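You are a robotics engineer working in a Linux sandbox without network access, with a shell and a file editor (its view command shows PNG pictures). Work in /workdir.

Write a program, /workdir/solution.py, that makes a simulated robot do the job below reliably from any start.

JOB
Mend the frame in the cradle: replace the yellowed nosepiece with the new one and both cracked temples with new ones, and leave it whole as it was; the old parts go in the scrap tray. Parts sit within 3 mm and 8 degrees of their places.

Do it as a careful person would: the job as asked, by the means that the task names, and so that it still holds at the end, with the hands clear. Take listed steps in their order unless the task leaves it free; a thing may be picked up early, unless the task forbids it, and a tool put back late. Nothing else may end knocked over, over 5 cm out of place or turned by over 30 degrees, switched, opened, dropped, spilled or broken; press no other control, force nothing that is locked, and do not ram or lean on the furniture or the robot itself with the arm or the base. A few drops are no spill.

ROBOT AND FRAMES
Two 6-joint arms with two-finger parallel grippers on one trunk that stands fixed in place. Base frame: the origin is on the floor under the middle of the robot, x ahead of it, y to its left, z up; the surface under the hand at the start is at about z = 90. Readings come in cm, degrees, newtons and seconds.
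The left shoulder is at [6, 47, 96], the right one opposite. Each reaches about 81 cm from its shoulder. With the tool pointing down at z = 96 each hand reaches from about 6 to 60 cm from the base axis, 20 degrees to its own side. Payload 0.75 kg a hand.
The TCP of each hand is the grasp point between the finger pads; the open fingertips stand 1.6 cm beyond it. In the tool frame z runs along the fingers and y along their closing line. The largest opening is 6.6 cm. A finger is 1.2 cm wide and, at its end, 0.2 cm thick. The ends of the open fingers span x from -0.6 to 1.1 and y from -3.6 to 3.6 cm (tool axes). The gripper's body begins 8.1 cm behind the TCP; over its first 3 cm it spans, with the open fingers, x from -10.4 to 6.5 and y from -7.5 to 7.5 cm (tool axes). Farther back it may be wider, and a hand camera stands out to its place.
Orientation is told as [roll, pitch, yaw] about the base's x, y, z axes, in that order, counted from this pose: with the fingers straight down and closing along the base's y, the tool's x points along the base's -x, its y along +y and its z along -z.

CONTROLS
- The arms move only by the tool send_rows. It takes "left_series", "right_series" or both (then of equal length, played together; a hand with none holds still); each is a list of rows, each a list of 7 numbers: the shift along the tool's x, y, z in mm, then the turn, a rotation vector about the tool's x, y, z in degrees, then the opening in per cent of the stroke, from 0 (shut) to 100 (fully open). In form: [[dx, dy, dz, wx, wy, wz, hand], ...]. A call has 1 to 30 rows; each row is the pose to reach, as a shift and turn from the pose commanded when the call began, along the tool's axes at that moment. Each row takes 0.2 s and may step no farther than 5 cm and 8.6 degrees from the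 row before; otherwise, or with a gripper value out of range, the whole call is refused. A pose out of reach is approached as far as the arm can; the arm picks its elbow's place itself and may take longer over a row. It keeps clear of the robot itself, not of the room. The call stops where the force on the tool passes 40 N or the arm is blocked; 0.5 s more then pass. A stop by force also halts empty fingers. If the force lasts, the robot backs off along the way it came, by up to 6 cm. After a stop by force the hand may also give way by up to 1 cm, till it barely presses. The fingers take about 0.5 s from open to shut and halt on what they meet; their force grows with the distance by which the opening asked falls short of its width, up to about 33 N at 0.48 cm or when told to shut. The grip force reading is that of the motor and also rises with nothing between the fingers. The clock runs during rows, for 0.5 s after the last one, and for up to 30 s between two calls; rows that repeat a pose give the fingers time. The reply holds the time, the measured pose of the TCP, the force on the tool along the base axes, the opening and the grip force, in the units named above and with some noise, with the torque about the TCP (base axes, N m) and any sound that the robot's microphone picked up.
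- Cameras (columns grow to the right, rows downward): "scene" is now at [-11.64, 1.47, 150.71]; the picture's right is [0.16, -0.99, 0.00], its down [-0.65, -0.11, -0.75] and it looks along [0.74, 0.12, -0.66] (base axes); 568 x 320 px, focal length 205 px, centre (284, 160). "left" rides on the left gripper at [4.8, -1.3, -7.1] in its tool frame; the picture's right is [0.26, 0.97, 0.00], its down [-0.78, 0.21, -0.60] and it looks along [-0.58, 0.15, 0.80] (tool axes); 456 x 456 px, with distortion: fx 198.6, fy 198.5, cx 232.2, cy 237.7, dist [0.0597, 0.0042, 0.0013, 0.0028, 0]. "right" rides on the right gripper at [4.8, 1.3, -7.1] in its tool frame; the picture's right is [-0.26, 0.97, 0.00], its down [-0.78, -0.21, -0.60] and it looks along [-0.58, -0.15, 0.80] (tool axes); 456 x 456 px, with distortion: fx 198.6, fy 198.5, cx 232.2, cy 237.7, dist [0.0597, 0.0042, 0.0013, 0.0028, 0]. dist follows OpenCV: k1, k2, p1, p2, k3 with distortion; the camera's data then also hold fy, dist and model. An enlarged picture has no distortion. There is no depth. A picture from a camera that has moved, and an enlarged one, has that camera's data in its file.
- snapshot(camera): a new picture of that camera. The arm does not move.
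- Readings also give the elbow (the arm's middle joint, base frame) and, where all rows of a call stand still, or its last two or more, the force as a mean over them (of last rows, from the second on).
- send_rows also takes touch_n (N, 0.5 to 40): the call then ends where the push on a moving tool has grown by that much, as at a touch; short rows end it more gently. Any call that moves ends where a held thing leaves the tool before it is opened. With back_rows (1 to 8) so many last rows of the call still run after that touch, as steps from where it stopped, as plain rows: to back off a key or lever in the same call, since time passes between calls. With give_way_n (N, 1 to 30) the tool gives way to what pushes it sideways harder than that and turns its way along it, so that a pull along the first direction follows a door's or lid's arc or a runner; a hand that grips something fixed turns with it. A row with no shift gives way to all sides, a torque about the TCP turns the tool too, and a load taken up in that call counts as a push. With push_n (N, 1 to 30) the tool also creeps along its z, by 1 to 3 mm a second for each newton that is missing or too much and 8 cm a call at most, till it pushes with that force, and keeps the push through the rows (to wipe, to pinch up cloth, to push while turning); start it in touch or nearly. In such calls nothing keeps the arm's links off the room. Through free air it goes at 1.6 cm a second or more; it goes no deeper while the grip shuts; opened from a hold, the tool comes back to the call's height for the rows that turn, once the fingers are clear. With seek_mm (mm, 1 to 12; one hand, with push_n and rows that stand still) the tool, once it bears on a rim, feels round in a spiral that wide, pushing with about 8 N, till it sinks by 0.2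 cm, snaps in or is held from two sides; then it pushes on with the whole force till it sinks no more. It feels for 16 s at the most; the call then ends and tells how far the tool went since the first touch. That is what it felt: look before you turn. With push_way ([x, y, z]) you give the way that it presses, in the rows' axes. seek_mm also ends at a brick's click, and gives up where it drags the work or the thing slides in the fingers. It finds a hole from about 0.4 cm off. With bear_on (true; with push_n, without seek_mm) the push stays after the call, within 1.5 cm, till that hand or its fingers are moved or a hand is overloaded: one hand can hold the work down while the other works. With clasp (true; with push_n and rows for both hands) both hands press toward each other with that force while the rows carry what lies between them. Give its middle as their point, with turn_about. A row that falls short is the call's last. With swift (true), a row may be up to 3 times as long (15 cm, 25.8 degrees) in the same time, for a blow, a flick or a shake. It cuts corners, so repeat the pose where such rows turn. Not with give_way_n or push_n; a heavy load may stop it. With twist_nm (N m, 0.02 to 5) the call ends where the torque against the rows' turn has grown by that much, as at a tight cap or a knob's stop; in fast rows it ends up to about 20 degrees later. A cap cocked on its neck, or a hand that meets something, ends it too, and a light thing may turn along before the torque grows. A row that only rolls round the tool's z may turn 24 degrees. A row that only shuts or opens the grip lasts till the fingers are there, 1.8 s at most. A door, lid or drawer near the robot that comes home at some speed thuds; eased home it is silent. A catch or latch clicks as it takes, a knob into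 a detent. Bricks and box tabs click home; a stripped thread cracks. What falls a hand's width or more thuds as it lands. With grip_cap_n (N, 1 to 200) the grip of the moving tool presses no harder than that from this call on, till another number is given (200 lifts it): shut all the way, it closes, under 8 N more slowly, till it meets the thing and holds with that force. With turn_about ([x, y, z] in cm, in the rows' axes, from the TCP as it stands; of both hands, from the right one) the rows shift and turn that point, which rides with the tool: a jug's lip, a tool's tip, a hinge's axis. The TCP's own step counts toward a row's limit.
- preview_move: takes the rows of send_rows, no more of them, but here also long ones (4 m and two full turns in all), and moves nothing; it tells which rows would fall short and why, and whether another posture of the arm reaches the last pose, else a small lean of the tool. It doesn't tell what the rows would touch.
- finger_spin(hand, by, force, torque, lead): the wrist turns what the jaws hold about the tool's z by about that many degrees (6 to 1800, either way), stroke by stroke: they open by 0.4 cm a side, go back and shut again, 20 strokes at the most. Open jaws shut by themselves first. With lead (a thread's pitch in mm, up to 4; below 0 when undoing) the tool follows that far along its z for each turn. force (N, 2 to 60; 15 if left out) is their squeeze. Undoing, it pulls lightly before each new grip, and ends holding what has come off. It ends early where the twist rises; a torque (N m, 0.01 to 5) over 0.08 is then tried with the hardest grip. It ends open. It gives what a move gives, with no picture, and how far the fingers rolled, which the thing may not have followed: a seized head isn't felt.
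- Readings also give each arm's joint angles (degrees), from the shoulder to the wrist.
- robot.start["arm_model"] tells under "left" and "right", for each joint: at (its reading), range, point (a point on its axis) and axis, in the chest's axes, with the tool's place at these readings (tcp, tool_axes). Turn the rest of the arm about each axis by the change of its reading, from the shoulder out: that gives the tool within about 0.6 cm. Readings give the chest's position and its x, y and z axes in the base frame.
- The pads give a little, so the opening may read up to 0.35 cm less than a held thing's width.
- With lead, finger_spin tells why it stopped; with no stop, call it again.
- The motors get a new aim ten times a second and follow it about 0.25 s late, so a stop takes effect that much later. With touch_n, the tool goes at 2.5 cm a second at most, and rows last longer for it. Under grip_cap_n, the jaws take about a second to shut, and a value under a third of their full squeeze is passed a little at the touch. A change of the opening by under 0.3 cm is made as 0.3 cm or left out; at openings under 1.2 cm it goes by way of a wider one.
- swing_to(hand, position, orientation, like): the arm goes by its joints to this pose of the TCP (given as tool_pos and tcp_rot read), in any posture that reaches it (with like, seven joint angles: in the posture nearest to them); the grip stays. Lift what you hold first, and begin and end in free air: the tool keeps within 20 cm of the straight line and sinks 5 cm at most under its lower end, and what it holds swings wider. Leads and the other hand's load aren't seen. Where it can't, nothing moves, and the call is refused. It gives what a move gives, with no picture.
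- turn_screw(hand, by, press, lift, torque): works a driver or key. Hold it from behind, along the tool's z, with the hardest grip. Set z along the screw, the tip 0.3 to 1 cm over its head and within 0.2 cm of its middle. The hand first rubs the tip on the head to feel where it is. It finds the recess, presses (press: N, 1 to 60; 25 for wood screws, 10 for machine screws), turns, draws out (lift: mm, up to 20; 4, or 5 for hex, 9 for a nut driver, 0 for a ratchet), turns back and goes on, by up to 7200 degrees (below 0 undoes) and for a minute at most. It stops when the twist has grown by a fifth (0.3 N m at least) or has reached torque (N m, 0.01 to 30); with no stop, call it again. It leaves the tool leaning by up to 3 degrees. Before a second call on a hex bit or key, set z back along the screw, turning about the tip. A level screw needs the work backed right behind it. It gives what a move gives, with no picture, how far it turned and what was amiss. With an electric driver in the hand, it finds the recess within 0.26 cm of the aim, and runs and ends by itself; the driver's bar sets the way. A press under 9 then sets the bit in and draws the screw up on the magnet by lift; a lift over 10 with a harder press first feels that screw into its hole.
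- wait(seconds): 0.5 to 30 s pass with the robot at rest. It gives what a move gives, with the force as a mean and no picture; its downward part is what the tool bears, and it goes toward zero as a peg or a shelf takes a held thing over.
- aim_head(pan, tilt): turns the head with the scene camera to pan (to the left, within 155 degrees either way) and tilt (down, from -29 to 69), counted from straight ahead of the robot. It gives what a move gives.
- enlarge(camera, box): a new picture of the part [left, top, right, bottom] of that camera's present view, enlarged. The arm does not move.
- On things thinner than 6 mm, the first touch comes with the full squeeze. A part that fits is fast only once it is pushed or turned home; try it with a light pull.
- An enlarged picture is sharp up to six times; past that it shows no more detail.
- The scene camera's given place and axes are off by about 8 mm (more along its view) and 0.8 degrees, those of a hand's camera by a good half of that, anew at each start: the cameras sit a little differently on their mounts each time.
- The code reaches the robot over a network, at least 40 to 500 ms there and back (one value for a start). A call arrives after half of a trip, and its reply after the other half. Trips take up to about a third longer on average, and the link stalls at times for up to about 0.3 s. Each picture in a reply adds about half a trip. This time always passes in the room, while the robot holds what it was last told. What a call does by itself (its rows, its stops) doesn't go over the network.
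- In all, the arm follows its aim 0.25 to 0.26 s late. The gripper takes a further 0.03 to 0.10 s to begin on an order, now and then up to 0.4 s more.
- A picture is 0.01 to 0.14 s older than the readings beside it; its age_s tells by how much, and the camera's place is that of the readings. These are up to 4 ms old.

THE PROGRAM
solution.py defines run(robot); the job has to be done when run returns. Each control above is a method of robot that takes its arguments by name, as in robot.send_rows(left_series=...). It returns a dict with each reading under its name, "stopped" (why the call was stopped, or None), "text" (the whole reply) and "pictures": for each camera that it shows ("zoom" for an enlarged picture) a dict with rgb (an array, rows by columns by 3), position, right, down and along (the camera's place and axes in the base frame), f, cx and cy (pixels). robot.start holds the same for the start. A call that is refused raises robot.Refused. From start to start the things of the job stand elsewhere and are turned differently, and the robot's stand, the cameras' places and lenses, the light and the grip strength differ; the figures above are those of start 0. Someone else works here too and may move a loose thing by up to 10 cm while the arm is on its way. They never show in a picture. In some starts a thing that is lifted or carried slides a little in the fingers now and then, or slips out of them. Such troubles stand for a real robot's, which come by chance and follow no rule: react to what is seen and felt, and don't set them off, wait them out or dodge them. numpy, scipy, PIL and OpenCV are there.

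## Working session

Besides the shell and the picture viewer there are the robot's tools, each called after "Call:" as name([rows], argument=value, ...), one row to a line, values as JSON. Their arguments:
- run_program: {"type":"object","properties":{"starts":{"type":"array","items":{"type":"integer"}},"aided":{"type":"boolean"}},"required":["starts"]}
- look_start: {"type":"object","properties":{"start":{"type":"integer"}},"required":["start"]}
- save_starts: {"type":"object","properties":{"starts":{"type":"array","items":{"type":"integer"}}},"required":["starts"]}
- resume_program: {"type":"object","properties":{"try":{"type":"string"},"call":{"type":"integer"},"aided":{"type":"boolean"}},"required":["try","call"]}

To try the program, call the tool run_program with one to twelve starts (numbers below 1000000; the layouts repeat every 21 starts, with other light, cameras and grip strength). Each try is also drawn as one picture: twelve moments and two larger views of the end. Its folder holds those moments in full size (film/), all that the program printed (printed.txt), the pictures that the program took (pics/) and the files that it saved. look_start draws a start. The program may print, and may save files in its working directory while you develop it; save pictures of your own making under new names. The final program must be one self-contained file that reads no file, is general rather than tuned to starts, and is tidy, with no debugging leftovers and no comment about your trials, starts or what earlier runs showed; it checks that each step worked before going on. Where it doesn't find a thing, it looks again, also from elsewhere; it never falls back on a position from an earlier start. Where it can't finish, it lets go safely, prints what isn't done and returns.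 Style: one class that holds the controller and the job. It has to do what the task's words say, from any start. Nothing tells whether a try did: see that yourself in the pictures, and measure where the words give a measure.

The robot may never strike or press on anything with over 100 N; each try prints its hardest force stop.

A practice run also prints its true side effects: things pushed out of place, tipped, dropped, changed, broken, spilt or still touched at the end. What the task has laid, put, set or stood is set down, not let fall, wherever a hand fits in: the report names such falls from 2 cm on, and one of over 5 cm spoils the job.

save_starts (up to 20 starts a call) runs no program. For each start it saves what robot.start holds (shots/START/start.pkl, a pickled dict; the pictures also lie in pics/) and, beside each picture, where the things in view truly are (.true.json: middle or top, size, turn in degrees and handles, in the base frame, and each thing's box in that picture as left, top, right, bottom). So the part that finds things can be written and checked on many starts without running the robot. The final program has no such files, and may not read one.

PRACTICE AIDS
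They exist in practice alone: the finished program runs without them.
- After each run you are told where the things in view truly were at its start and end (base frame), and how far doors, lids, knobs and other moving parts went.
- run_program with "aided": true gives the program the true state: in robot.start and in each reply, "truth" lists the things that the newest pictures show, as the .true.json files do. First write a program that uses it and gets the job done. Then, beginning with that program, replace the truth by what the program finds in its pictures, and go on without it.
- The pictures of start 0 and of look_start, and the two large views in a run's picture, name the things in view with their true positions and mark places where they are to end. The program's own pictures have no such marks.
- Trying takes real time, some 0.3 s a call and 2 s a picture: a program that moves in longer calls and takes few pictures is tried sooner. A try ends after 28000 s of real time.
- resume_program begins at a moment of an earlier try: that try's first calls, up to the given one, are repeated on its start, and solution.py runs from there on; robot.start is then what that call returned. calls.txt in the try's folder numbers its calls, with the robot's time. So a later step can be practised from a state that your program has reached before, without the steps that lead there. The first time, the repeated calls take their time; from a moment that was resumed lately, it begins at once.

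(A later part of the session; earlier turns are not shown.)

```bash
cd /workdir; cat src/a_geo.py src/b_shapes.py src/c_vision.py
```

```text
"""Mend the spectacle frame in the cradle: a new nosepiece and two new temples.

Lengths are in cm, angles in degrees, poses are 4 x 4 matrices.  The motors' readings are
off by centimetres and degrees, so every hand measures its own error against the work with
its camera before it touches anything.
"""
from itertools import product
from types import SimpleNamespace as Bag

import cv2
import numpy as np
from scipy.spatial.transform import Rotation

# ------------------------------------------------------------------------------ poses

X, Y, Z = np.eye(3)


def turn(vector):
    """Rotation matrices of rotation vectors."""
    vector = np.asarray(vector, float)
    matrix = Rotation.from_rotvec(vector.reshape(-1, 3), degrees=True).as_matrix()
    return matrix.reshape(vector.shape + (3,))


def about(axis, degrees):
    return turn(np.multiply.outer(degrees, axis))


def angle(R):
    return Rotation.from_matrix(R[:3, :3]).as_rotvec(degrees=True)


def pose(R=np.eye(3), p=(0, 0, 0)):
    T = np.zeros(np.broadcast_shapes(np.shape(R)[:-2], np.shape(p)[:-1]) + (4, 4))
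    T[..., :3, :3], T[..., :3, 3], T[..., 3, 3] = R, p, 1
    return T


def shift(p):
    return pose(p=p)


def inv(T):
    return np.linalg.inv(T)


def put(T, points):
    """The points as the pose, or each of a stack of poses, places them."""
    points = np.asarray(points, float)
    place = T[:3, 3] if T.ndim == 2 else T[:, None, :3, 3]
    return points @ np.swapaxes(T[..., :3, :3], -1, -2) + place


def length(v):
    return np.linalg.norm(v, axis=-1)


def heading(v):
    return np.degrees(np.arctan2(v[..., 1], v[..., 0]))


def lean(T):
    """How far the z axis of a pose is from upright."""
    return np.degrees(np.arccos(np.clip(T[..., 2, 2], -1, 1)))


def best_of(merit, count):
    """The indices of the highest merits, leaving out the impossible."""
    return [i for i in np.argsort(-merit)[:count] if merit[i] > -np.inf]


def spread_out(poses, merit, count):
    """The best few poses that aren't much alike."""
    chosen = []
    while len(chosen) < count and (merit > -np.inf).any():
        chosen.append(poses[merit.argmax()])
        unlike = length(put(poses, -8 * Z[None])[:, 0] - put(chosen[-1], -8 * Z))
        merit = np.where(unlike > 3.5, merit, -np.inf)
    return chosen


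# ------------------------------------------------------------------------------- arms

UPPER_ARM, FOREARM, WRIST, CRANK = 30.594, 30.0, 19.98, 11.31
LOWEST = np.array([-170, -95, 27, -168, 12, -170])
HIGHEST = np.array([170, 66, 160, 168, 120, 170])
SLACK = np.array([0.3, 0.65, 0.3, 0.25, 0.2, 0.25])     # half the dead band of each joint
STIFFNESS = np.array([135, 340, 400, 88, 130, 40])      # of each joint, N cm per degree
STROKE, EMPTY = 6.6, 0.12                               # openings of the fingers
FINGERTIP = np.array([0.33, 0, 1.6])
FINGERS_DOWN = np.diag([-1.0, 1, -1])
STAND_OFF = shift(-3.5 * Z)                             # from a grip back along the fingers


def arm_model(name):
    """An arm as the robot believes it; the shoulder's place and the joints' errors are learnt."""
    side = 1 if name == "left" else -1
    axes = [(0.256 * side, 0.967, 0), (-0.776, 0.205 * side, -0.597), (-0.577, 0.153 * side, 0.802)]
    return Bag(name=name, side=side, shoulder=np.array([6, 47 * side, 96.0]), error=np.zeros(6),
               camera=pose(np.transpose(axes), (4.8, -1.3 * side, -7.1)))


def pointing(yaw, tilt, spin=0):
    """Hand axes: the fingers lean by tilt towards yaw and are rolled by spin."""
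    return about(Z, yaw) @ about(-Y, tilt) @ FINGERS_DOWN @ about(Z, spin)


def tips_at(point, R, depth=0):
    """The hand's pose whose fingertips reach past the point by depth."""
    return pose(R, point) @ shift(np.multiply.outer(depth, Z) - FINGERTIP)


def tips_on(point, R):
    """The hand's pose whose shut fingertips stand on the point with their lowest corner."""
    return pose(R, point) @ shift(np.multiply.outer(np.clip(3 * R[..., 2, 0], -0.45, 0.45), X) - FINGERTIP)


def joints_for(arm, T):
    """Inverse kinematics; a pose out of reach gives a straight elbow."""
    R = T[..., :3, :3]
    w = T[..., :3, 3] - WRIST * R[..., 2] - arm.shoulder
    cosine = ((w * w).sum(-1) - UPPER_ARM ** 2 - FOREARM ** 2) / (2 * UPPER_ARM * FOREARM)
    bend = np.arccos(np.clip(cosine, -1, 1))
    lift = np.arctan2(length(w[..., :2]), w[..., 2]) - np.arctan2(
        FOREARM * np.sin(bend), UPPER_ARM + FOREARM * np.cos(bend))
    lift, bend = np.degrees(lift), np.degrees(bend)
    M = np.swapaxes(about(Z, heading(w)) @ about(Y, lift + bend), -1, -2) @ R
    roll = heading(M[..., 2, :2] * (-1, 1))
    q = [heading(w), lift - CRANK, bend + CRANK, heading(M[..., 2]), lean(M), roll]
    return np.stack(q, -1) - arm.error


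def links_at(arm, q):
    """Forward kinematics: the poses of the forearm (at the elbow) and of the hand."""
    q = np.moveaxis(q + arm.error, -1, 0)
    waist = about(Z, q[0])
    elbow = arm.shoulder + UPPER_ARM * (waist @ about(Y, q[1] + CRANK))[..., 2]
    forearm = waist @ about(Y, q[1] + q[2]) @ about(Z, q[3])
    R = forearm @ about(Y, q[4]) @ about(Z, q[5])
    return pose(forearm, elbow), pose(R, elbow + FOREARM * forearm[..., 2] + WRIST * R[..., 2])


def hand_at(arm, q):
    return links_at(arm, q)[1]


def levers(arm, q, point):
    """Per degree of each joint: the shift of a point that rides with the hand, and the turn."""
    moves = hand_at(arm, q + 0.01 * np.eye(6)) @ inv(hand_at(arm, q))
    return np.array([np.r_[put(T, point) - point, angle(T)] for T in moves]).T * 100


def reserve(arm, T):
    """Degrees left to the nearest joint limit; below zero where the pose can't be taken."""
    q = joints_for(arm, T)
    return np.minimum(q - LOWEST, HIGHEST - q).min(-1)


# ------------------------------------------------------------------- solids and clearance

CORNERS = np.array(list(product((-1.0, 1.0), repeat=3)))
BEVELS = np.array([v / length(v) for v in (CORNERS[1:] + 1) / 2])
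EDGES = [(i, i | bit) for i in range(8) for bit in (1, 2, 4) if not i & bit]
FACES = np.array([[i for i in range(8) if bool(i & bit) == side][:3]
                  for bit in (1, 2, 4) for side in (False, True)])


def block(middle, size, bevel=0, R=np.eye(3)):
    """The corners of a box, with rounded edges if a bevel is given."""
    points = CORNERS * (np.array(size) / 2 - bevel)
    if bevel:
        points = (points[:, None] + CORNERS[:, None] * BEVELS * bevel * 1.04).reshape(-1, 3)
    return points @ R.T + middle


def span(x0, x1, y0, y1, z0, z1, bevel=0):
    low, high = np.array([x0, y0, z0]), np.array([x1, y1, z1])
    return block((low + high) / 2, high - low, bevel)


def wedge(back, front):
    """Corners between two rectangles, each given as x0, x1, y0, y1, z."""
    return np.array([(r[i], r[2 + j], r[4]) for i in (0, 1) for j in (0, 1) for r in (back, front)])


def placed(T, pieces):
    return [put(T, piece) for piece in pieces]


def solid(boxes):
    """Six-sided boxes as their planes, their corners and points along their edges."""
    boxes = np.array(boxes)
    a, b, c = np.moveaxis(boxes[:, FACES], 2, 0)
    normal = np.cross(b - a, c - a)
    normal *= (np.sign(((a - boxes.mean(1)[:, None]) * normal).sum(2)) / length(normal))[..., None]
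    planes = np.concatenate([normal, -(normal * a).sum(2, keepdims=True)], 2)
    edges = [np.linspace(box[i], box[j], int(min(length(box[i] - box[j]), 20) / 1.1) + 2)[1:-1]
             for box in boxes for i, j in EDGES]
    corners = boxes.reshape(-1, 3)
    return Bag(planes=planes.swapaxes(0, 1).astype("f4"), corners=corners,
               points=np.concatenate(edges + [corners]))


def distance(points, body):
    """The least distance of each row of points from a solid."""
    points = points.astype("f4")
    outside = points @ body.planes[0, :, :3].T + body.planes[0, :, 3]
    for plane in body.planes[1:]:
        np.maximum(outside, points @ plane[:, :3].T + plane[:, 3], out=outside)
    return outside.min((-1, -2))


def clearance(mover, poses, room):
    """The gap between the room and a solid at each of its poses."""
    chunks = np.array_split(poses, len(poses) // 40 + 1)
    return np.concatenate([np.minimum(distance(put(T, mover.points), room),
                                      distance(put(inv(T), room.corners), mover)) for T in chunks])


def blocked(a, b, body):
    """Whether the lines from the points a to the points b pass through a solid."""
    fa, fb = (np.einsum("...i,fmi->...fm", p.astype("f4"), body.planes[..., :3]) + body.planes[..., 3]
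              for p in np.broadcast_arrays(a, b))
    t = fa / np.where(fa == fb, 1, fa - fb)
    enter = np.where(fa > 0, np.where(fb > 0, 2, t), 0).max(-2)
    return (enter < np.where(fb > 0, t, 1).min(-2)).any(-1)


def fingertip_shape(gap):
    finger = wedge((-1.85, 1.75, 0.43, 2.15, -3), (-0.17, 0.83, 0, 0.15, 1.6)) + gap / 2 * Y
    return [finger, finger * (1, -1, 1)]


def hand_shape(arm, gap):
    """Everything of a hand behind its fingertips."""
    root = wedge((-2.8, 3, 0.4, 2.5, -7.5), (-1.85, 1.75, 0.43, 2.15, -3)) + gap / 2 * Y
    lens = -1.4 * arm.side
    return [root, root * (1, -1, 1),
            span(-2.6, 3.3, -7.6, 7.6, -10.4, -7.5), span(-3.7, 1.5, -2.1, 2.1, -14, -10),
            span(-10.7, -3.5, -2.3, 2.3, -14.4, -9.8), span(-2.8, 2.8, -3, 3, -22.5, -14),
            span(3.3, 6.6, lens - 1.3, lens + 1.3, -9.5, -6.9)]


FOREARM_SHAPE = span(-3, 3, -3, 3, 0, FOREARM + 2)


# ----------------------------------------------------------------------------- the work
# The origin of a thing is on the bench under its middle; that of a part is where its peg begins.

BENCH, LENS_TOP, TRAY_FLOOR = 90.0, 1.5, 0.4
SEATS = {"left": shift((0.8, 6.35, 2.48)), "right": shift((0.8, -6.35, 2.48)), "nose": shift((0.8, 0, 2.29))}
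HOLDERS = {"left": shift((4.5, 2.4, 1.6)), "right": shift((4.5, -2.4, 1.6))}
CRADLE_RIDGE = span(-2.7, -2.25, -5, 5, 1.2, 1.7)


def grid(*choices):
    """Every combination of the choices, as one array for each."""
    return np.array(list(product(*choices)), float).T


def both_sides(pieces):
    return pieces + [piece * (1, -1, 1) for piece in pieces]


def thing(name, colour, shape, bulk, marks, yaws, rests=(np.eye(4),), sure=0.5, **more):
    """Something on the bench: its shape is what is seen, its bulk what the arms keep clear of.

    Marks are points to aim cameras at, yaws and rests the ways in which it may lie, and sure is
    the share of its outline that has to match.
    """
    return Bag(name=name, colour=colour, shape=shape, bulk=bulk, marks=np.array(marks, float),
               yaws=yaws, rests=rests, rest=rests[0], sure=sure, at=None, **more)


def others(things, without):
    return [thing for thing in things if all(thing is not other for other in without)]


def boxes_of(things, kind="bulk"):
    return [box for thing in things if thing.at is not None for box in placed(thing.at, getattr(thing, kind))]


def resting(shape, *turns):
    """The poses in which a shape lies on the bench when turned so."""
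    return [pose(R, -(np.concatenate(shape) @ R[2]).min() * Z) for R in turns]


def rim():
    """A lens's rim: a tube along a rounded rectangle, in convex pieces."""
    t, u = np.radians(np.arange(0, 361, 11.25)), np.radians(np.arange(0, 360, 22.5))
    way, half = np.c_[np.cos(t), np.sin(t), 0 * t], np.array([1.9, 2.35, 1])
    line, out = np.sign(way) * np.abs(way) ** 0.56 * half, np.sign(way) * np.abs(way) ** 1.44 / half
    rings = (line + (0, 3.3, 1.44))[:, None] + 0.24 * (
        (out / length(out)[:, None])[:, None] * np.cos(u)[:, None] + np.outer(np.sin(u), Z))
    return [np.r_[a, b] for a, b in zip(rings, rings[1:])]


def slab(half_x, half_y, radius, height):
    """A plate with rounded corners."""
    x, y, z, t = grid((-1, 1), (-1, 1), (0, height), np.radians(range(0, 91, 15)))
    return np.c_[x * (half_x - radius + radius * np.cos(t)), y * (half_y - radius + radius * np.sin(t)), z]


def spectacle_frame():
    hinge = [span(0.22, 1.38, 5.6, 6.8, 1.2, 1.8, 0.1), span(0.225, 1.375, 5.925, 6.775, 1.7, 2.48)]
    bridge = [span(0.34, 1.26, -1.1, 1.1, 1.2, 1.68, 0.08), span(0.42, 1.18, -0.525, 0.525, 1.6, 2.28)]
    cradle = [span(-3.2, 3.2, -9.8, 9.8, 0, 0.5), span(-3.2, 3.2, -7.8, 7.8, 0, 1.7)]
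    marks = [(1.9 * np.cos(a), side * (3.3 + 2.4 * np.sin(a)), 1.7)
             for side in (1, -1) for a in np.radians(range(0, 360, 36))] + [(0.8, 6.9, 1.7), (0.8, -6.9, 1.7)]
    return thing("frame", "blue", both_sides(rim() + hinge) + bridge, cradle + both_sides(hinge[1:]),
                 marks, range(-30, 31, 10), sure=0.4)


def scrap_tray():
    walls = both_sides([span(-9.5, 9.5, 5.1, 5.5, 0, 3.5)])
    walls += [span(x - 0.2, x + 0.2, -5.5, 5.5, 0, 3.5) for x in (-9.3, 9.3)]
    marks = np.c_[grid((-9.5, -3, 3, 9.5), (-5.5, 5.5), (3.5,)).T]
    return thing("scrap tray", "red", [slab(9.5, 5.5, 1, 3.5)], walls, marks, range(-90, 90, 10))


def spares_board():
    holders = both_sides([span(3.65, 5.35, 1.9, 2.9, 0.8, 3.4)]) + [span(-4.6, -2.4, -1.1, 1.1, 0.8, 2.2)]
    marks = np.c_[grid((-7, 0, 7), (-5, 5), (0.8,)).T]
    return thing("spares board", "green", [slab(7, 5, 0.75, 0.8)], [span(-7, 7, -5, 5, 0, 0.8)] + holders,
                 marks, range(-90, 90, 10))


def temple(name, colour, seat):
    """A temple, gripped by the faces or the edges of its shank."""
    shape = [wedge((-0.555, 0.555, -0.195, 0.195, 0), (-0.34, 0.34, -0.195, 0.195, 10.18)),
             block((-1.22, 0, 11.61), (0.86, 0.39, 3.55), 0, about(Y, -32.5)),
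             span(-0.29, 0.29, -0.14, 0.14, -0.58, 0.1)]
    marks = [(0, 0, z) for z in (-0.58, 1, 2.5, 7, 10)] + [(-2.2, 0, 13.2)]
    height, yaw, skew, tilt, spin = grid((3.5, 4.5, 6, 8), range(0, 360, 90), (0, -12, 12), range(30, 96, 8), (0, 180))
    by_edges = yaw % 180 > 0
    grips = tips_at(np.outer(height, Z), pointing(yaw + skew, tilt, spin), np.where(by_edges, 0.65, 0.85))
    y, way, yaw, slope, roll = grid((-2, 0, 2), (0, 180), (-15, 0, 15), (75, 90, 105), range(0, 360, 30))
    middle = np.array([-0.7, 0, 6.5])
    scrapped = pose(about(Z, way + yaw) @ about(Y, slope) @ about(Z, roll), np.outer(y, Y)) @ shift(-middle)
    return thing(name, colour, shape, shape, marks, range(0, 360, 10), resting(shape, about(X, 90), about(X, -90)),
                 seat=seat, peg=0.58, top=None, near_peg=np.array(marks[:3]), middle=middle, opening=2.2, grips=grips, scrapped=scrapped,
                 grip_cost=0.03 * height + 0.03 * np.abs(skew) + 0.004 * np.abs(tilt - 65),
                 fit_cost=np.where((skew == 0) & (spin == 0), 0.1 * height + 0.5 * by_edges, np.inf))


def nosepiece(name, colour):
    """A nosepiece, gripped across its wings or from the end of a wing to the back of its bar."""
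    def pieces(bevel):
        wing = block((-0.625, 0.754, 0.6), (2.08, 0.455, 1.02), 0.8 * bevel, about(Z, -13))
        return [span(-0.4, 0.4, -0.83, 0.83, 0, 1.12, bevel), *both_sides([wing]),
                span(-0.15, 0.15, -0.29, 0.29, -0.5, 0.1)]

    marks = [(0, 0, -0.5), *np.concatenate(both_sides([np.array([(0.3, 0.7, 1.1), (-1.6, 1, 1.1), (-1.6, 1, 0.1)])]))]
    yaw, tilt, bank, spin = grid((0, 180), range(0, 65, 8), (0, -10, 10), (0, 180))
    across = tips_at(np.array([-0.55, 0, 0.6]), about(X, bank) @ pointing(yaw, tilt, spin), 0.35)
    grip_cost, fit_cost = 0.004 * tilt + 0.04 * np.abs(bank), 0.03 * np.abs(bank)
    side, skew, tilt, bank, spin = grid((1, -1), (0, 13, 24), range(0, 65, 8), (0, -10, 10, 20), (0, 180))
    along = tips_at(np.c_[0 * side - 0.62, -0.72 * side, 0 * side + 0.6],
                    about(Y, bank) @ pointing(side * (90 + skew), tilt, spin), 0.35)
    grip_cost = np.r_[grip_cost, 0.3 + 0.004 * tilt + 0.025 * np.abs(bank) + 0.01 * np.abs(skew - 10)]
    x, y, yaw, slope, roll = grid((-4, 0, 4), (-2, 0, 2), range(0, 360, 30), (-30, 0, 30), (-40, 0, 40))
    middle = np.array([-0.6, 0, 0.5])
    scrapped = pose(about(Z, yaw) @ about(Y, slope) @ about(X, roll), np.c_[x, y, 0 * x]) @ shift(-middle)
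    return thing(name, colour, pieces(0.24), pieces(0), marks, range(0, 360, 15), resting(pieces(0.24), about(Y, -20)),
                 seat="nose", peg=0.5, top=1.12, near_peg=np.array(marks), middle=middle, opening=3.2, grips=np.r_[across, along], scrapped=scrapped,
                 grip_cost=grip_cost, fit_cost=np.r_[fit_cost, np.full(len(along), np.inf)])


# ------------------------------------------------------------------------------ pictures


def view_of(picture, correction=np.eye(4)):
    """An undistorted picture, rid of its colour cast, with the corrected pose of its camera."""
    axes = np.stack([picture["right"], picture["down"], picture["along"]], 1)
    T = correction @ pose(Rotation.from_matrix(axes).as_matrix(), picture["position"])
    image = cv2.GaussianBlur(picture["rgb"].astype("f4"), (0, 0), 0.8)
    some = image[::4, ::4].reshape(-1, 3)
    grey = some[(some.min(1) > 0.75 * some.max(1)) & (some.min(1) > 70) & (some.max(1) < 245)]
    if len(grey) > 500:
        image *= np.median(grey.mean(1, keepdims=True) / grey, 0)
    return Bag(T=T, image=image, size=np.array(image.shape[1::-1]), f=picture["f"],
               centre=np.array([picture["cx"], picture["cy"]], float), masks={}, hide=[])


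def pixels(view, points):
    local = put(inv(view.T), points)
    return local[..., :2] / np.maximum(local[..., 2:], 0.3) * view.f + view.centre


def rays(view, uv):
    uv = (np.asarray(uv, float) - view.centre) / view.f
    ray = np.concatenate([uv, np.ones(uv.shape[:-1] + (1,))], -1) @ view.T[:3, :3].T
    return ray / length(ray)[..., None]


def on_level(view, uv, z):
    """Where the pixels' rays meet a level plane."""
    ray = rays(view, uv)
    return view.T[:3, 3] + ray * (z - view.T[2, 3]) / ray[..., 2:]


def brighter(view):
    """The brightness of each pixel over that of the bench a few cm round it."""
    grey = np.clip(view.image.min(2), 0, 255).astype("u1")
    window = int(np.clip(3 * view.f / (view.T[2, 3] - BENCH), 5, 120)) * 2 + 1
    return grey / (cv2.medianBlur(grey, window) + 1.0)


def mask(view, colour):
    """How well each pixel has the colour, from 0 to 1."""
    if colour not in view.masks:
        r, g, b = np.moveaxis(view.image, 2, 0)
        most, least = view.image.max(2), view.image.min(2)
        share = {
            "blue": lambda: ((b - np.maximum(r, g)) / (b + 12) - 0.19) / 0.16,
            "pale blue": lambda: (0.16 - np.abs((b - r) / (b + 12) - 0.24)) / 0.06,
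            "green": lambda: ((g - np.maximum(r, b)) / (g + 12) - 0.10) / 0.08,
            "red": lambda: ((r - np.maximum(g, b)) / (r + 12) - 0.30) / 0.15,
            "yellow": lambda: ((np.minimum(r, 1.3 * g) - b) / (r + 12) - 0.45) / 0.15,
            "black": lambda: (75 - most) / 20,
            "white": lambda: np.minimum((brighter(view) - 1.1) / 0.15, (least / (most + 1) - 0.7) / 0.1),
        }[colour]()
        view.masks[colour] = np.clip(share, 0, 1).astype("f4")
    return view.masks[colour]


def sample(image, uv):
    uv = np.asarray(uv, "f4")
    return cv2.remap(image, uv[..., 0], uv[..., 1], cv2.INTER_LINEAR, borderMode=cv2.BORDER_REPLICATE)


def cover(view, pieces, scale=1):
    """The pixels that convex pieces cover."""
    canvas = np.zeros(np.round(view.size[::-1] * scale).astype(int), "u1")
    for piece in pieces:
        if ((piece - view.T[:3, 3]) @ view.T[:3, 2]).min() > 0.5:
            hull = cv2.convexHull(((pixels(view, piece) + 0.5) * scale - 0.5).astype("f4"))
            cv2.fillConvexPoly(canvas, np.round(hull * 16).astype("i4"), 1, shift=4)
    return canvas


def outline(view, pieces, hide=(), step=4):
    """Samples along the silhouette: points, their pixels and the outward normals."""
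    found = [np.zeros((0, 7))]
    for piece in pieces:
        depth = (piece - view.T[:3, 3]) @ view.T[:3, 2]
        uv = pixels(view, piece)
        if depth.min() < 0.5 or (uv.max(0) < 0).any() or (uv.min(0) > view.size).any():
            continue
        a = cv2.convexHull(uv.astype("f4"), returnPoints=False)[:, 0]
        b = np.roll(a, -1)
        side = length(uv[b] - uv[a]) + 1e-9
        way = np.r_[0, np.cumsum(side)]
        along = np.arange(step / 2, way[-1], step)
        i = np.searchsorted(way, along) - 1
        a, b, t = a[i], b[i], ((along - way[i]) / side[i])[:, None]
        deep = t * depth[a, None] / (t * depth[a, None] + (1 - t) * depth[b, None])
        normal = (uv[b] - uv[a])[:, ::-1] * (1, -1) / side[i, None]
        found.append(np.c_[piece[a] + deep * (piece[b] - piece[a]), uv[a] + t * (uv[b] - uv[a]), normal])
    found = np.concatenate(found)
    found = found[((found[:, 3:5] > 3) & (found[:, 3:5] < view.size - 4)).all(1)]
    u, v = np.round(found[:, 3:5] + 2 * found[:, 5:]).astype(int).T
    covered = cover(view, pieces) | cv2.dilate(cover(view, hide), np.ones((7, 7), "u1"))
    return np.split(found[covered[v, u] == 0], (3, 5), axis=1)


def nearest_edges(view, uv, normal, reach, colour):
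    """Along each normal: the offset of the best edge out of the colour, and its strength."""
    steps = np.arange(-int(reach) - 5, int(reach) + 6.0)
    line = uv[:, None] + steps[:, None] * normal[:, None]
    seen = sample(view.image, line)
    slope = np.zeros(seen.shape[:2])
    slope[:, 1:-1] = length(seen[:, 2:] - seen[:, :-2])
    strength = slope / (slope + 25) * ((line > 0) & (line < view.size - 1)).all(2)
    if colour:
        share = sample(mask(view, colour), line)
        strength[:, 3:-3] *= np.clip(share[:, :-6] - share[:, 6:], 0, 1)
    nearness = np.exp(-0.5 * (steps / max(0.8 * reach, 1.5)) ** 2)
    rows = np.arange(len(uv))
    best = (strength * nearness)[:, 5:-5].argmax(1) + 5
    weight = strength[rows, best]
    best += slope[rows[:, None], best[:, None] + np.arange(-2, 3)].argmax(1) - 2
    around = best[:, None] + np.arange(-2, 3)
    peak = np.maximum(slope[rows[:, None], around] - 0.5 * slope[rows, best, None], 0) + 1e-6
    return (peak * steps[around]).sum(1) / peak.sum(1), np.where(weight > 0.15, weight, 0)


def fit(pieces, T, views, colour, spread, reaches=(16, 10, 6, 4, 3, 3), prior=None, pivot=None):
    """Move a shape from the pose T until its silhouette lies on the edges in the views.

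    Spread tells how far (three shifts, three turns) it may be from the prior pose.  Returns the
    pose, the share and number of silhouette samples matched, and the covariance about the pivot.
    """
    prior = T if prior is None else prior
    pivot = np.concatenate(pieces).mean(0) if pivot is None else pivot
    for reach in reaches:
        middle, terms = put(T, pivot), []
        for view in views:
            points, uv, normal = outline(view, placed(T, pieces), view.hide)
            if len(points):
                local = put(inv(view.T), points)
                across = np.c_[normal, -(normal * local[:, :2]).sum(1) / local[:, 2]]
                gain = view.f / local[:, 2:] * across @ view.T[:3, :3].T
                terms.append(np.c_[gain, np.radians(np.cross(points - middle, gain)),
                                   np.c_[nearest_edges(view, uv, normal, reach, colour)]])
        if not terms:
            return Bag(T=T, share=0, count=0)
        terms = np.concatenate(terms)
        J, offset, weight = terms[:, :6], terms[:, 6], terms[:, 7]
        back = np.r_[put(prior, pivot) - middle, angle(prior @ inv(T))]
        spring = np.diag((6 + reach ** 2 / 2) / np.square(spread))
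        step = np.zeros(6)
        for width in (1, 0.6, 0.4, 0.3, 0.3):
            w = weight / (1 + ((offset - J @ step) / max(0.7, reach * width)) ** 2)
            step = np.linalg.solve(J.T @ (J * w[:, None]) + spring, J.T @ (w * offset) + spring @ back)
        T = shift(middle + step[:3]) @ pose(turn(step[3:])) @ shift(-middle) @ T
    matched = (weight > 0) & (np.abs(offset - J @ step) < 1.5)
    doubt = np.linalg.inv(J[matched].T @ J[matched] / 9 + np.diag(1 / np.square(spread)))
    return Bag(T=T, share=matched.mean(), count=matched.sum(), doubt=doubt)


def slide(pieces, trials, view, colour, reach):
    """Rough search: each trial pose swung about the camera to cover the colour; the best first."""
    scale = 0.35
    border = int(reach * scale) + 1
    field = (mask(view, colour) - 0.25) * (1 - cover(view, view.hide))
    field = np.pad(cv2.resize(field, tuple(np.round(view.size * scale).astype(int)), interpolation=cv2.INTER_AREA), border)
    eye, found = view.T[:3, 3], []
    for T in trials:
        stencil = cover(view, placed(T, pieces), scale).astype("f4")
        _, score, _, at = cv2.minMaxLoc(cv2.matchTemplate(field, stencil, cv2.TM_CCORR))
        uv = np.clip(pixels(view, put(T, np.concatenate(pieces).mean(0))), 0, view.size)
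        swing = turn(np.degrees(np.cross(rays(view, uv), rays(view, uv + (np.array(at) - border) / scale))))
        found.append((score / np.sqrt(stencil.sum() + 1), shift(eye) @ pose(swing) @ shift(-eye) @ T))
    return [T for _, T in sorted(found, key=lambda item: -item[0])]


def near_and_far(view, T, middle, rolls=(-6, -3, 0, 3, 6), scales=(0.9, 0.95, 1, 1.05, 1.1)):
    """Trial poses that are rolled about, and moved along, the line of sight."""
    eye = view.T[:3, 3]
    return [shift(eye + (middle - eye) * far) @ pose(about((middle - eye) / length(middle - eye), roll))
            @ shift(-middle) @ T for roll, far in product(rolls, scales)]


def lying(thing, rest, yaw, point):
    """The pose of a thing that rests on the bench with its middle over the point."""
    T = pose(about(Z, yaw)) @ rest
    return shift(np.r_[(point - put(T, thing.marks.mean(0)))[:2], BENCH]) @ T


def grounded(view, thing, rest, T):
    """The resting pose that looks most like T."""
    middle, spin = thing.marks.mean(0), (T @ inv(rest))[:3, :3]
    point = on_level(view, pixels(view, put(T, middle)), BENCH + put(rest, middle)[2])
    return lying(thing, rest, heading(spin[:2, 0] + spin[1::-1, 1] * (1, -1)), point)


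def edge_colour(thing):
    """White is too like the bench to tell edges by."""
    return None if thing.colour == "white" else thing.colour


def worth(seen):
    return seen.share * min(seen.count, 40)


def match(view, thing, point, reach, height_doubt):
    """The best fit of a thing that lies within reach of a point."""
    fits = []
    for rest in thing.rests:
        trials = [lying(thing, rest, yaw, point) for yaw in thing.yaws]
        for T in slide(thing.shape, trials, view, thing.colour, reach * view.f / length(point - view.T[:3, 3]))[:5]:
            fits.append(fit(thing.shape, grounded(view, thing, rest, T), [view], edge_colour(thing), (1, 1, height_doubt, 1, 1, 10)))
            fits[-1].rest = rest
    return max(fits, key=worth)


def patches(view, colour):
    """The outlines, at the bench's level, of the patches of a colour that nothing known accounts for."""
    found = (mask(view, colour) > 0.5) & (cv2.dilate(cover(view, view.hide), np.ones((5, 5), "u1")) == 0)
    found = cv2.morphologyEx(found.astype("u1"), cv2.MORPH_CLOSE, np.ones((7, 7), "u1"))
    outlines = cv2.findContours(found, cv2.RETR_EXTERNAL, cv2.CHAIN_APPROX_SIMPLE)[0]
    return [on_level(view, uv[:, 0], BENCH + 0.5) for uv in outlines if (rays(view, uv[:, 0])[:, 2] < -0.2).all()]


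def area(points):
    return cv2.contourArea(cv2.convexHull(points[:, :2].astype("f4")))
```

```bash
cd /workdir; cat src/d_core.py src/e_see.py
```

```text
# ------------------------------------------------------------------------------- the job


class Mender:
    """The controller and the job.  A step that goes wrong raises RuntimeError and is tried again."""

    def __init__(self, robot):
        self.robot = robot
        self.now = dict(robot.start)
        self.lenses = dict(robot.start["pictures"])
        self.sounds = ""
        self.left, self.right = self.arms = [arm_model(name) for name in ("left", "right")]
        for arm, other in zip(self.arms, self.arms[::-1]):
            arm.other, arm.believed = other, arm_model(arm.name)
            arm.doubt = np.diag(np.square([1.5, 1, 1.2, 3, 2, 2, 1, 1, 0.3]))   # of errors and shoulder
            arm.checked_at = self.joints(arm)       # joint angles at the last measurement
            arm.mount = np.eye(4)                   # error of the camera's place in the hand
            arm.slack = SLACK.copy()
            arm.lead = np.zeros(6)                  # how far each joint's command is ahead
            arm.opening = STROKE
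            arm.load = None                         # the part in the hand
        self.frame, self.tray, self.board = spectacle_frame(), scrap_tray(), spares_board()
        self.old = [temple("cracked left temple", "pale blue", "left"),
                    temple("cracked right temple", "pale blue", "right"), nosepiece("yellowed nosepiece", "yellow")]
        self.new = [nosepiece("new nosepiece", "white"),
                    temple("new right temple", "blue", "right"), temple("new left temple", "blue", "left")]
        self.parts = self.old + self.new
        for part, place in zip(self.parts, ("seat", "seat", "seat", "bench", "board", "board")):
            part.place = place
        self.bench = Bag(name="bench", at=shift(BENCH * Z), bulk=[span(15, 100, -90, 90, -10, 0)])
        self.clutter = Bag(name="clutter", at=shift(BENCH * Z), bulk=[span(24, 100, -90, 90, 0, 16)])

    # ---- readings

    def call(self, control, **arguments):
        reply = getattr(self.robot, control)(**arguments)
        self.now.update(reply)
        self.sounds += "".join(line for line in reply["text"].splitlines() if line.startswith("heard"))
        for arm in self.arms:
            if arm.load and self.gap(arm) < EMPTY:
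                part = self.unload(arm, "bench")
                part.at, arm.lead = None, np.zeros(6) if reply.get("stopped") else arm.lead
                raise RuntimeError(f"the {part.name} slipped out of the {arm.name} hand")
        return reply

    def reading(self, arm):
        R = Rotation.from_euler("xyz", self.now[arm.name + "_tcp_rot"], degrees=True).as_matrix()
        return pose(R @ FINGERS_DOWN, self.now[arm.name + "_tool_pos"])

    def joints(self, arm):
        return joints_for(arm.believed, self.reading(arm))

    def hand(self, arm):
        return hand_at(arm, self.joints(arm))

    def gap(self, arm):
        return self.now[arm.name + "_finger_gap"]

    def held(self, arm):
        """The pose of the part in a hand."""
        return self.hand(arm) @ arm.load.in_hand

    def load(self, arm, part):
        part.in_hand = inv(self.hand(arm)) @ part.at
        arm.load, part.at, part.place = part, None, "hand"

    def unload(self, arm, place):
        part = arm.load
        part.at, part.place, arm.load = self.held(arm), place, None
        return part

    def seat(self, part):
        return self.frame.at @ SEATS[part.seat]

    # ---- motion

    def send(self, arm, steps, **options):
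        """Rows to poses that are given in the axes of the hand's last command."""
        share = float(100 * arm.opening / STROKE)
        rows = [[*map(float, T[:3, 3] * 10), *map(float, angle(T)), share] for T in steps]
        return self.call("send_rows", **{arm.name + "_series": rows}, **options)

    def command(self, arm, aims, **options):
        """Command these joint angles, one set to a row; tells whether nothing stopped them."""
        origin = hand_at(arm.believed, self.joints(arm) + arm.lead)
        reply = self.send(arm, inv(origin) @ hand_at(arm.believed, np.array(aims)), **options)
        arm.lead = np.zeros(6) if reply["stopped"] else aims[-1] - self.joints(arm)
        return not reply["stopped"]

    def play(self, arm, path, free=True, **options):
        """Follow joint angles, commanding each joint ahead by its dead band, which free moves learn."""
        for part in np.array_split(path, (len(path) + 29) // 30):
            begin, before = self.joints(arm), arm.lead
            lead, anchor, aims = before, begin, []
            for q in part:
                moves = np.abs(q - anchor) > (0.04, 0.04, 0.05, 0.1, 0.1, 0.1)
                lead = np.where(moves, np.sign(q - anchor) * arm.slack, lead)
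                anchor = np.where(moves, q, anchor)
                aims.append(anchor + lead)
            if not self.command(arm, aims, **options):
                return False
            end = self.joints(arm)
            went = (end - begin) * np.sign(lead) > 0.15
            if free and np.abs(end - begin).max() < 12:
                short = np.clip((anchor - end) * np.sign(lead), -0.5, 0.5)
                turned = went & (lead * before < -0.8 * arm.slack ** 2)
                arm.slack = np.clip(arm.slack + 0.15 * turned * short, 0.4 * SLACK, 2 * SLACK)
            arm.lead = np.clip(np.where(went, lead * 2, arm.lead), -arm.slack, arm.slack)
        return True

    def line(self, arm, goal, step=1.5, **options):
        """Move straight to a pose."""
        T = self.hand(arm)
        way, swing = goal[:3, 3] - T[:3, 3], angle(goal @ inv(T))
        t = np.linspace(0, 1, int(max(length(way) / step, length(swing) / 4)) + 2)[1:, None]
        poses = pose(turn(t * swing) @ T[:3, :3], T[:3, 3] + t * way)
        return self.play(arm, joints_for(arm, poses), **options)

    def settle(self, arm, goal, within, tries=2):
        """Move straight to a pose and correct until the fingertips are there."""
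        for _ in range(tries):
            if not self.line(arm, goal):
                raise RuntimeError(f"the {arm.name} hand was stopped on its way")
            if length(put(self.hand(arm), FINGERTIP) - put(goal, FINGERTIP)) < within:
                return

    def descend(self, arm, T, beyond):
        """Go down to a pose or a touch; the joints' friction alone can pass for a light one."""
        for touch in 4, 8:
            if put(self.hand(arm), FINGERTIP)[2] > put(T, FINGERTIP)[2] + 0.25:
                self.line(arm, shift(-beyond * Z) @ T, 0.4, free=False, touch_n=touch)

    def bear(self, arm, goal, point, force, rows=2):
        """Hold a pose and wind the joints up so that a point exerts the force."""
        q, begin = joints_for(arm, goal), self.joints(arm) + arm.lead
        wind = np.degrees(force @ levers(arm, q, put(goal, point))[:3]) / STIFFNESS
        rows = max(rows, len(self.between(arm, begin, q + wind)))
        return self.command(arm, np.linspace(begin, q + wind, rows + 1)[1:])

    def fingers(self, arm, opening):
        if opening != arm.opening:
            arm.opening = opening
            self.send(arm, [np.eye(4)] * 2)

    # ---- keeping clear

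    def body(self, arm, opening=None):
        """The boxes of a hand, of its fingertips and of its load, in the hand's axes."""
        opening = self.gap(arm) if opening is None else opening
        load = placed(arm.load.in_hand, arm.load.bulk) if arm.load else []
        return hand_shape(arm, opening) + fingertip_shape(opening) + load

    def bulk(self, arm, T=None, opening=None):
        """The boxes of a hand and its forearm in the room."""
        forearm, T = links_at(arm, self.joints(arm) if T is None else joints_for(arm, T))
        return placed(T, self.body(arm, opening)) + [put(forearm, FOREARM_SHAPE)]

    def room(self, *without):
        return boxes_of(others([self.bench, self.clutter, self.frame, self.tray, self.board, *self.parts], without))

    def gaps(self, arm, q, body, room):
        """The clearance of the hand and its forearm at each row of joint angles."""
        forearm, T = links_at(arm, q)
        axis = put(forearm, np.outer(np.arange(0, FOREARM + 1, 3), Z))
        return np.minimum(clearance(body, T, room), distance(axis, room) - 3.5)

    def free_space(self, arm, poses, body, room, moves=()):
        """The clearance at each pose; -inf where it, or a move from it, is out of reach."""
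        gaps = np.full(len(poses), -np.inf)
        if len(poses):
            good = np.min([reserve(arm, shift(move) @ poses) for move in (0 * Z, *moves)], 0) > 1
            if good.any():
                gaps[good] = self.gaps(arm, joints_for(arm, poses[good]), solid(body), solid(room))
        return gaps

    def between(self, arm, a, b):
        """Joint angles from a to b in steps that make good rows."""
        T = hand_at(arm, np.linspace(a, b, 9))
        way = length(np.diff(T[:, :3, 3], axis=0)).max()
        swing = max(length(angle(U @ inv(V))) for U, V in zip(T[1:], T))
        return np.linspace(a, b, int(8 * max(way / 2.8, swing / 6, np.abs(b - a).max() / 64)) + 2)[1:]

    def route(self, arm, goal, margin, sideways):
        """Joint angles of a way to the goal that keeps the margin, except near its ends."""
        body, room = solid(self.body(arm)), solid(self.room() + self.bulk(arm.other))
        ends = np.array([self.joints(arm), joints_for(arm, goal)])
        poses, tight = hand_at(arm, ends), self.gaps(arm, ends, body, room)
        known = {}

        def free(a, b):
            if (*a, *b) not in known:
                q = np.linspace(a, b, 2 * len(self.between(arm, a, b)) + 1)
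                away = length(hand_at(arm, q)[:, None, :3, 3] - poses[:, :3, 3])
                need = np.minimum((tight - 0.2 + 0.04 * margin * away).min(1), margin)
                known[(*a, *b)] = (self.gaps(arm, q, body, room) >= need).all()
            return known[(*a, *b)]

        stops = []
        for q, T in zip(ends, poses):
            inward = (arm.shoulder - T[:3, 3]) * (1, 1, 0) / length(arm.shoulder - T[:3, 3])
            aside = [0 * Z, 9 * inward] + [sideways * v for v in (X, -X, Y, -Y) if sideways]
            near = np.array([shift(up * Z - back * T[:3, 2] + way) @ T
                             for up, back, way in product((0, 5, 11, 19), (0, 5, 11), aside)])[1:]
            stops.append([q, *joints_for(arm, near[reserve(arm, near) > -3])])
        ways = [np.array([ends[0], a, b, ends[1]]) for a, b in product(*stops)]
        for way in sorted(ways, key=lambda w: length(np.diff(w, axis=0) * (3, 3, 2, 1, 1, 0.5)).sum()):
            if free(*way[:2]) and free(*way[2:]) and free(*way[1:3]):
                return np.concatenate([self.between(arm, a, b) for a, b in zip(way, way[1:])])
        return None

    def travel(self, arm, goal):
        """Go to a pose in free air round everything that is known."""
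        for margin, sideways in (3.5, 0), (2.2, 0), (2.2, 4), (1.2, 2):
            path = self.route(arm, goal, margin, sideways)
            if path is not None:
                if not self.play(arm, path):
                    raise RuntimeError(f"the {arm.name} arm was stopped on its way")
                return
        raise RuntimeError(f"the {arm.name} arm has no free way")

    def park(self, *arms):
        """Take the hands out of the way and out of the head's view."""
        for arm in arms:
            T = pose(pointing(-45 * arm.side, 10), (26, 38 * arm.side, BENCH + 28))
            if length(self.hand(arm)[:3, 3] - T[:3, 3]) > 6:
                self.travel(arm, T)

    # ---- seeing

    def enlarge(self, camera, uv, border):
        size = np.array(self.lenses[camera]["rgb"].shape[1::-1])
        low, high = np.clip(uv.min(0), 0, size), np.clip(uv.max(0), 0, size)
        half = size / 2 * np.clip(((high - low + 2 * border) / size).max(), 1 / 6, 1)
        middle = np.clip((low + high) / 2, half, size - half)
        box = [int(v) for v in np.r_[middle - half, middle + half]]
        return self.call("enlarge", camera=camera, box=box)["pictures"]["zoom"]

    def look(self, arm, points, border=14):
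        """An enlarged picture that takes in the points, from a hand or (with None) from the head."""
        if arm is None:
            view = view_of(self.enlarge("scene", pixels(view_of(self.lenses["scene"]), points), border / 2))
            view.hide = self.bulk(self.left) + self.bulk(self.right)
            return view
        lens, T = self.lenses[arm.name], self.hand(arm)
        local = put(inv(T @ arm.mount @ arm.camera), points)
        uv = local[:, :2] / np.maximum(local[:, 2:], 0.5)
        uv = uv * (1 + lens["dist"][0] * np.minimum((uv * uv).sum(1, keepdims=True), 3))
        picture = self.enlarge(arm.name, uv * lens["f"] + (lens["cx"], lens["cy"]), border)
        view = view_of(picture, T @ arm.mount @ inv(self.reading(arm)))
        mine, theirs = self.bulk(arm), self.bulk(arm.other)
        view.hide = mine[:2] + mine[7:9] + theirs[:9]
        return view

    def in_sight(self, arm, poses, points, screens, opening=None):
        """For each pose of a hand, which of the points its camera sees past the screens."""
        camera, own = arm.mount @ arm.camera, self.body(arm, opening)
        local = put(inv(poses @ camera), points)
        return ((np.abs(local[..., :2]) < 0.98 * local[..., 2:]).all(-1)
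                & ~blocked(camera[:3, 3], put(inv(poses), points), solid(own[:3] + own[7:9]))
                & ~blocked((poses @ camera)[:, None, :3, 3], points, solid(screens)))

    def watching(self, arm, point, R, far):
        """The hand's pose that shows a point from that far, clear of the fingers."""
        ahead = arm.camera[:3, 3] + np.multiply.outer(far, [-0.2, 0.08 * arm.side, 0.976])
        return pose(R, point) @ shift(-ahead)

    def small_things(self, *without):
        """The boxes of the parts, loose, fitted or held."""
        return boxes_of(others(self.parts, without)) + [box for arm in self.arms if arm.load for box in self.bulk(arm)[9:-1]]

    def accounted_for(self, *without):
        """The boxes and shapes of all that is known to stand on the bench."""
        things = others([self.frame, self.tray, self.board], without)
        return boxes_of(things) + boxes_of(things, "shape") + self.small_things(*without)

    # ---- measuring the hands

    def calibrate(self, arm):
        """Measure where the camera sits from the open fingers in its picture."""
        T, shape = self.hand(arm), fingertip_shape(self.gap(arm))
        view = self.look(arm, put(T, [FINGERTIP + 3.3 * Y, FINGERTIP - 3.3 * Y]), 45)
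        view.hide, view.T = [], inv(T) @ view.T
        trials = near_and_far(view, np.eye(4), FINGERTIP, (0,), np.arange(0.8, 1.21, 0.025))
        rough = slide(shape, trials, view, "black", view.f / 5)[0]
        seen = fit(shape, shift(put(rough, FINGERTIP) - FINGERTIP), [view], "black",
                   (1, 1, 1, 0.3, 0.3, 0.3), prior=np.eye(4), pivot=view.T[:3, 3])
        if seen.share > 0.5:
            arm.mount = inv(seen.T) @ arm.mount
        return seen.share > 0.5

    def learn(self, arm, true_hand, point, noise):
        """Kalman step for the arm's errors, from its pose as measured against a point of the work."""
        q = self.joints(arm)
        drift = np.minimum(0.03 + 0.01 * np.abs(q - arm.checked_at).max(), 0.35)
        doubt = arm.doubt + np.diag(np.square([0.3 * drift] + [drift] * 5 + [0.05] * 3))
        H = np.c_[levers(arm, q, point), np.eye(6, 3)]
        noise = noise + np.diag(np.square([0.015, 0.015, 0.015, 0.15, 0.3, 0.15]))
        gain = doubt @ H.T @ np.linalg.inv(H @ doubt @ H.T + noise)
        change = np.zeros(9)
        for _ in range(3):
            move = true_hand @ inv(self.hand(arm))
            step = gain @ (np.r_[put(move, point) - point, angle(move)] + H @ change) - change
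            arm.error, arm.shoulder, change = arm.error + step[:6], arm.shoulder + step[6:], change + step
        arm.doubt, arm.checked_at = doubt - gain @ H @ doubt, q

    def frame_in_sight(self, arm, poses, screens):
        points = put(self.frame.at, self.frame.marks)
        return self.in_sight(arm, poses, points, self.room(self.bench, self.frame) + screens)

    def locate(self, arm, rough=True):
        """Measure the hand against the frame; returns the corrected view, or None."""
        frame = self.frame
        seen = self.frame_in_sight(arm, self.hand(arm)[None], self.bulk(arm.other))[0]
        marks = frame.marks[seen] if seen.sum() > 5 else frame.marks
        view = self.look(arm, put(frame.at, marks), 30 if rough else 14)
        T, screens, middle = frame.at, view.hide, put(frame.at, marks.mean(0))
        view.hide = screens + [put(T, CRADLE_RIDGE)] + self.small_things()
        if rough:
            T = slide(frame.shape, near_and_far(view, T, middle), view, "blue", view.f / 5)[0]
        seen = fit(frame.shape, T, [view], "blue", (2, 2, 2, 6, 6, 6) if rough else (0.4, 0.4, 0.4, 1, 1, 1),
                   pivot=marks.mean(0))
        if seen.share < 0.55 or seen.count < 80:
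            return None
        move = frame.at @ inv(seen.T)
        self.learn(arm, move @ self.hand(arm), middle, seen.doubt)
        view.T, view.hide = move @ view.T, placed(move, screens)
        return view

    def take_bearings(self, arm, near):
        """Measure the hand against the frame in a posture like the one it is about to work in."""
        back, up, aside, pitch = grid((3, 6, 9, 13), (0, 2.5, 6), (0, -4, 4), (0, -15, 15))
        R = near[:3, :3] @ about(Y, pitch)
        poses = pose(R, near[:3, 3] - back[:, None] * R[..., 2] + np.outer(up, Z) + aside[:, None] * R[..., 1])
        gaps = self.free_space(arm, poses, self.body(arm), self.room() + self.bulk(arm.other))
        shown = self.frame_in_sight(arm, poses, self.bulk(arm.other)).mean(1)
        merit = (np.minimum(shown, 0.7) + 0.1 * np.minimum(gaps, 3)
                 - 0.008 * length(poses[:, :3, 3] - near[:3, 3]) - 0.004 * np.abs(pitch))
        for T in spread_out(poses, np.where(gaps > 1.2, merit, -np.inf), 4):
            self.travel(arm, T)
            if self.locate(arm):
                return
        raise RuntimeError(f"the {arm.name} hand's camera doesn't find the frame")

    def first_bearings(self, arm):
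        """Measure the hand against the frame from so high up that its unknown error does no harm."""
        yaw, tilt, far = grid(range(-90, 91, 15), range(0, 61, 10), (28, 33))
        poses = self.watching(arm, put(self.frame.at, LENS_TOP * Z), pointing(yaw, tilt), far)
        gaps = self.free_space(arm, poses, self.body(arm), self.room() + self.bulk(arm.other))
        shown = self.frame_in_sight(arm, poses, self.bulk(arm.other)).mean(1)
        merit = shown + 0.2 * np.minimum(gaps, 6) - 0.01 * far - 0.02 * np.maximum(15 - reserve(arm, poses), 0)
        for T in spread_out(poses, np.where(gaps > 3.5, merit, -np.inf), 4):
            self.travel(arm, T)
            if self.locate(arm):
                return
        raise RuntimeError(f"the {arm.name} hand's camera doesn't find the frame")

    # ---- finding things

    def note(self, thing, seen):
        """Take over the pose of a thing, and of the parts that it carries, if it was seen well."""
        if seen.share < thing.sure or seen.count < 15:
            return False
        thing.at, thing.rest = seen.T, getattr(seen, "rest", thing.rest)
        for part in self.parts:
            if part.place == "seat" and thing is self.frame:
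                part.at = self.seat(part)
            if part.place == "board" and thing is self.board:
                part.at = thing.at @ HOLDERS[part.seat]
        return True

    def close_up(self, arm, thing, points):
        view = self.look(arm, points)
        view.hide += self.small_things(thing)
        return view

    def recognise(self, arm, thing, reach=0):
        """Look whether a thing is where it was, or within reach of there."""
        points, doubt = put(thing.at, thing.marks), 0.3 if arm else 0.02
        view = self.close_up(arm, thing, np.concatenate([points + reach * way for way in (X, -X, Y, -Y)]))
        if reach:
            return self.note(thing, match(view, thing, points.mean(0), reach, doubt))
        return self.note(thing, fit(thing.shape, thing.at, [view], edge_colour(thing), (0.5, 0.5, doubt, 1, 1, 5)))

    def scan(self, arm, thing, points):
        """Look for a thing wherever its colour shows among the points."""
        view = self.look(arm, points, 0)
        view.hide += self.accounted_for(thing, self.tray)
        size = area(put(thing.rest, np.concatenate(thing.shape)))
        spots = [patch for patch in patches(view, thing.colour) if 0.1 < area(patch) / size < 8]
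        radius = length(thing.marks - thing.marks.mean(0)).max()
        best = Bag(share=0, count=0)
        for patch in sorted(spots, key=lambda patch: abs(np.log(area(patch) / size)))[:6]:
            middle = (patch.min(0) + patch.max(0)) / 2
            view = self.close_up(arm, thing, middle + (radius + 1) * np.array([X, -X, Y, -Y]))
            seen = match(view, thing, middle, 1 + radius / 2, 0.3 if arm else 0.02)
            best = max(best, seen, key=worth)
            if best.share > thing.sure + 0.2:
                break
        return self.note(thing, best)

    def work_place(self):
        """The corners of the part of the bench where things are looked for."""
        x, y, z = grid((-1, 1), (-1, 1), (BENCH,))
        if self.frame.at is None:
            return np.c_[42 + 18 * x, 45 * y, z]
        return np.c_[17 * x, 32 * y, 0 * z] + self.frame.at[:3, 3]

    def overviews(self, arm, points, far):
        """Poses from which a hand's camera looks steeply down on the points, the best first."""
        yaw, tilt, spin, far = grid(range(-150, 181, 30), range(0, 51, 10), (0, 180), (far, 1.3 * far, 1.7 * far))
        poses = self.watching(arm, points.mean(0), pointing(yaw, tilt, spin), far)
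        gaps = self.free_space(arm, poses, self.body(arm), self.room() + self.bulk(arm.other))
        poses, gaps = poses[gaps > 1.5], gaps[gaps > 1.5]
        sight = (poses @ arm.camera)[:, :3, 3] - points.mean(0)
        screens = [box for box in self.room(self.bench) if distance(points[None], solid([box]))[0] > 0.2]
        shown = self.in_sight(arm, poses, points, screens).mean(1)
        return spread_out(poses, 2 * shown + 2 * sight[:, 2] / length(sight) - 0.02 * length(sight)
                          + 0.1 * np.minimum(gaps, 4) - 0.002 * np.abs(joints_for(arm, poses) - self.joints(arm)).max(1), 3)

    def search(self, thing):
        """Look for a thing all over the work place: from the head, then from the hands."""
        self.park(*self.arms)
        thing.at = None
        if self.scan(None, thing, self.work_place()):
            return
        for y, x in product((0, -12, 12, -24, 24), (7, -7)):
            points = self.frame.at[:3, 3] + np.c_[grid((x - 8, x + 8), (y - 8, y + 8), (0,)).T]
            for arm in sorted(self.arms, key=lambda arm: length(arm.shoulder - points.mean(0)))[:1]:
                self.park(arm.other)
                for T in self.overviews(arm, points, 24)[:1]:
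                    self.travel(arm, T)
                    if self.scan(arm, thing, points):
                        return
        raise RuntimeError(f"the {thing.name} isn't found")

    def inspect(self, arm, thing):
        """Measure a thing from close by with the hand that is to take from it."""
        self.park(arm.other)
        points = put(thing.at, thing.marks)
        for T in self.overviews(arm, points, 13 + length(points - points.mean(0)).max()):
            self.travel(arm, T)
            if self.recognise(arm, thing, 1.5):
                return True
            if self.scan(arm, thing, points.mean(0) + 12 * np.array([X, -X, Y, -Y])):
                return False
        self.search(thing)
        return False

    def survey(self):
        """Get to know the cameras, the arms and the bench."""
        known = [self.calibrate(arm) for arm in self.arms]
        self.park(*self.arms)
        for tilt in 50, 40, 58:
            self.call("aim_head", pan=0, tilt=tilt)
            self.lenses["scene"] = self.call("snapshot", camera="scene")["pictures"]["scene"]
            if self.scan(None, self.frame, self.work_place()):
                break
        else:
            raise RuntimeError("the frame isn't found")
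        for thing in self.board, self.tray, self.new[0]:
            self.scan(None, thing, self.work_place())
        self.map_clutter()
        for arm, calibrated in zip(self.arms, known):
            if not calibrated and not self.calibrate(arm):
                raise RuntimeError(f"the {arm.name} hand's camera doesn't find its fingers")
            self.first_bearings(arm)
            self.park(arm)

    def map_clutter(self):
        """Box in whatever else lies behind the cradle, and keep out of the back of the bench."""
        x, y, _ = self.frame.at[:3, 3]
        view = self.look(None, np.c_[grid((x + 5, x + 24), (y - 40, y + 40), (BENCH,)).T], 0)
        view.hide += self.accounted_for()
        self.clutter.bulk = [span(x + 24, 100, -90, 90, 0, 30)]
        for colour in "red", "blue", "black":
            for patch in patches(view, colour):
                low, high = patch.min(0), patch.max(0)
                if x + 6 < low[0] < x + 22 and low[1] < y + 45 and high[1] > y - 35 and area(patch) > 5:
                    self.clutter.bulk.append(span(low[0] - 0.3, high[0], low[1], high[1], 0, 5))
```

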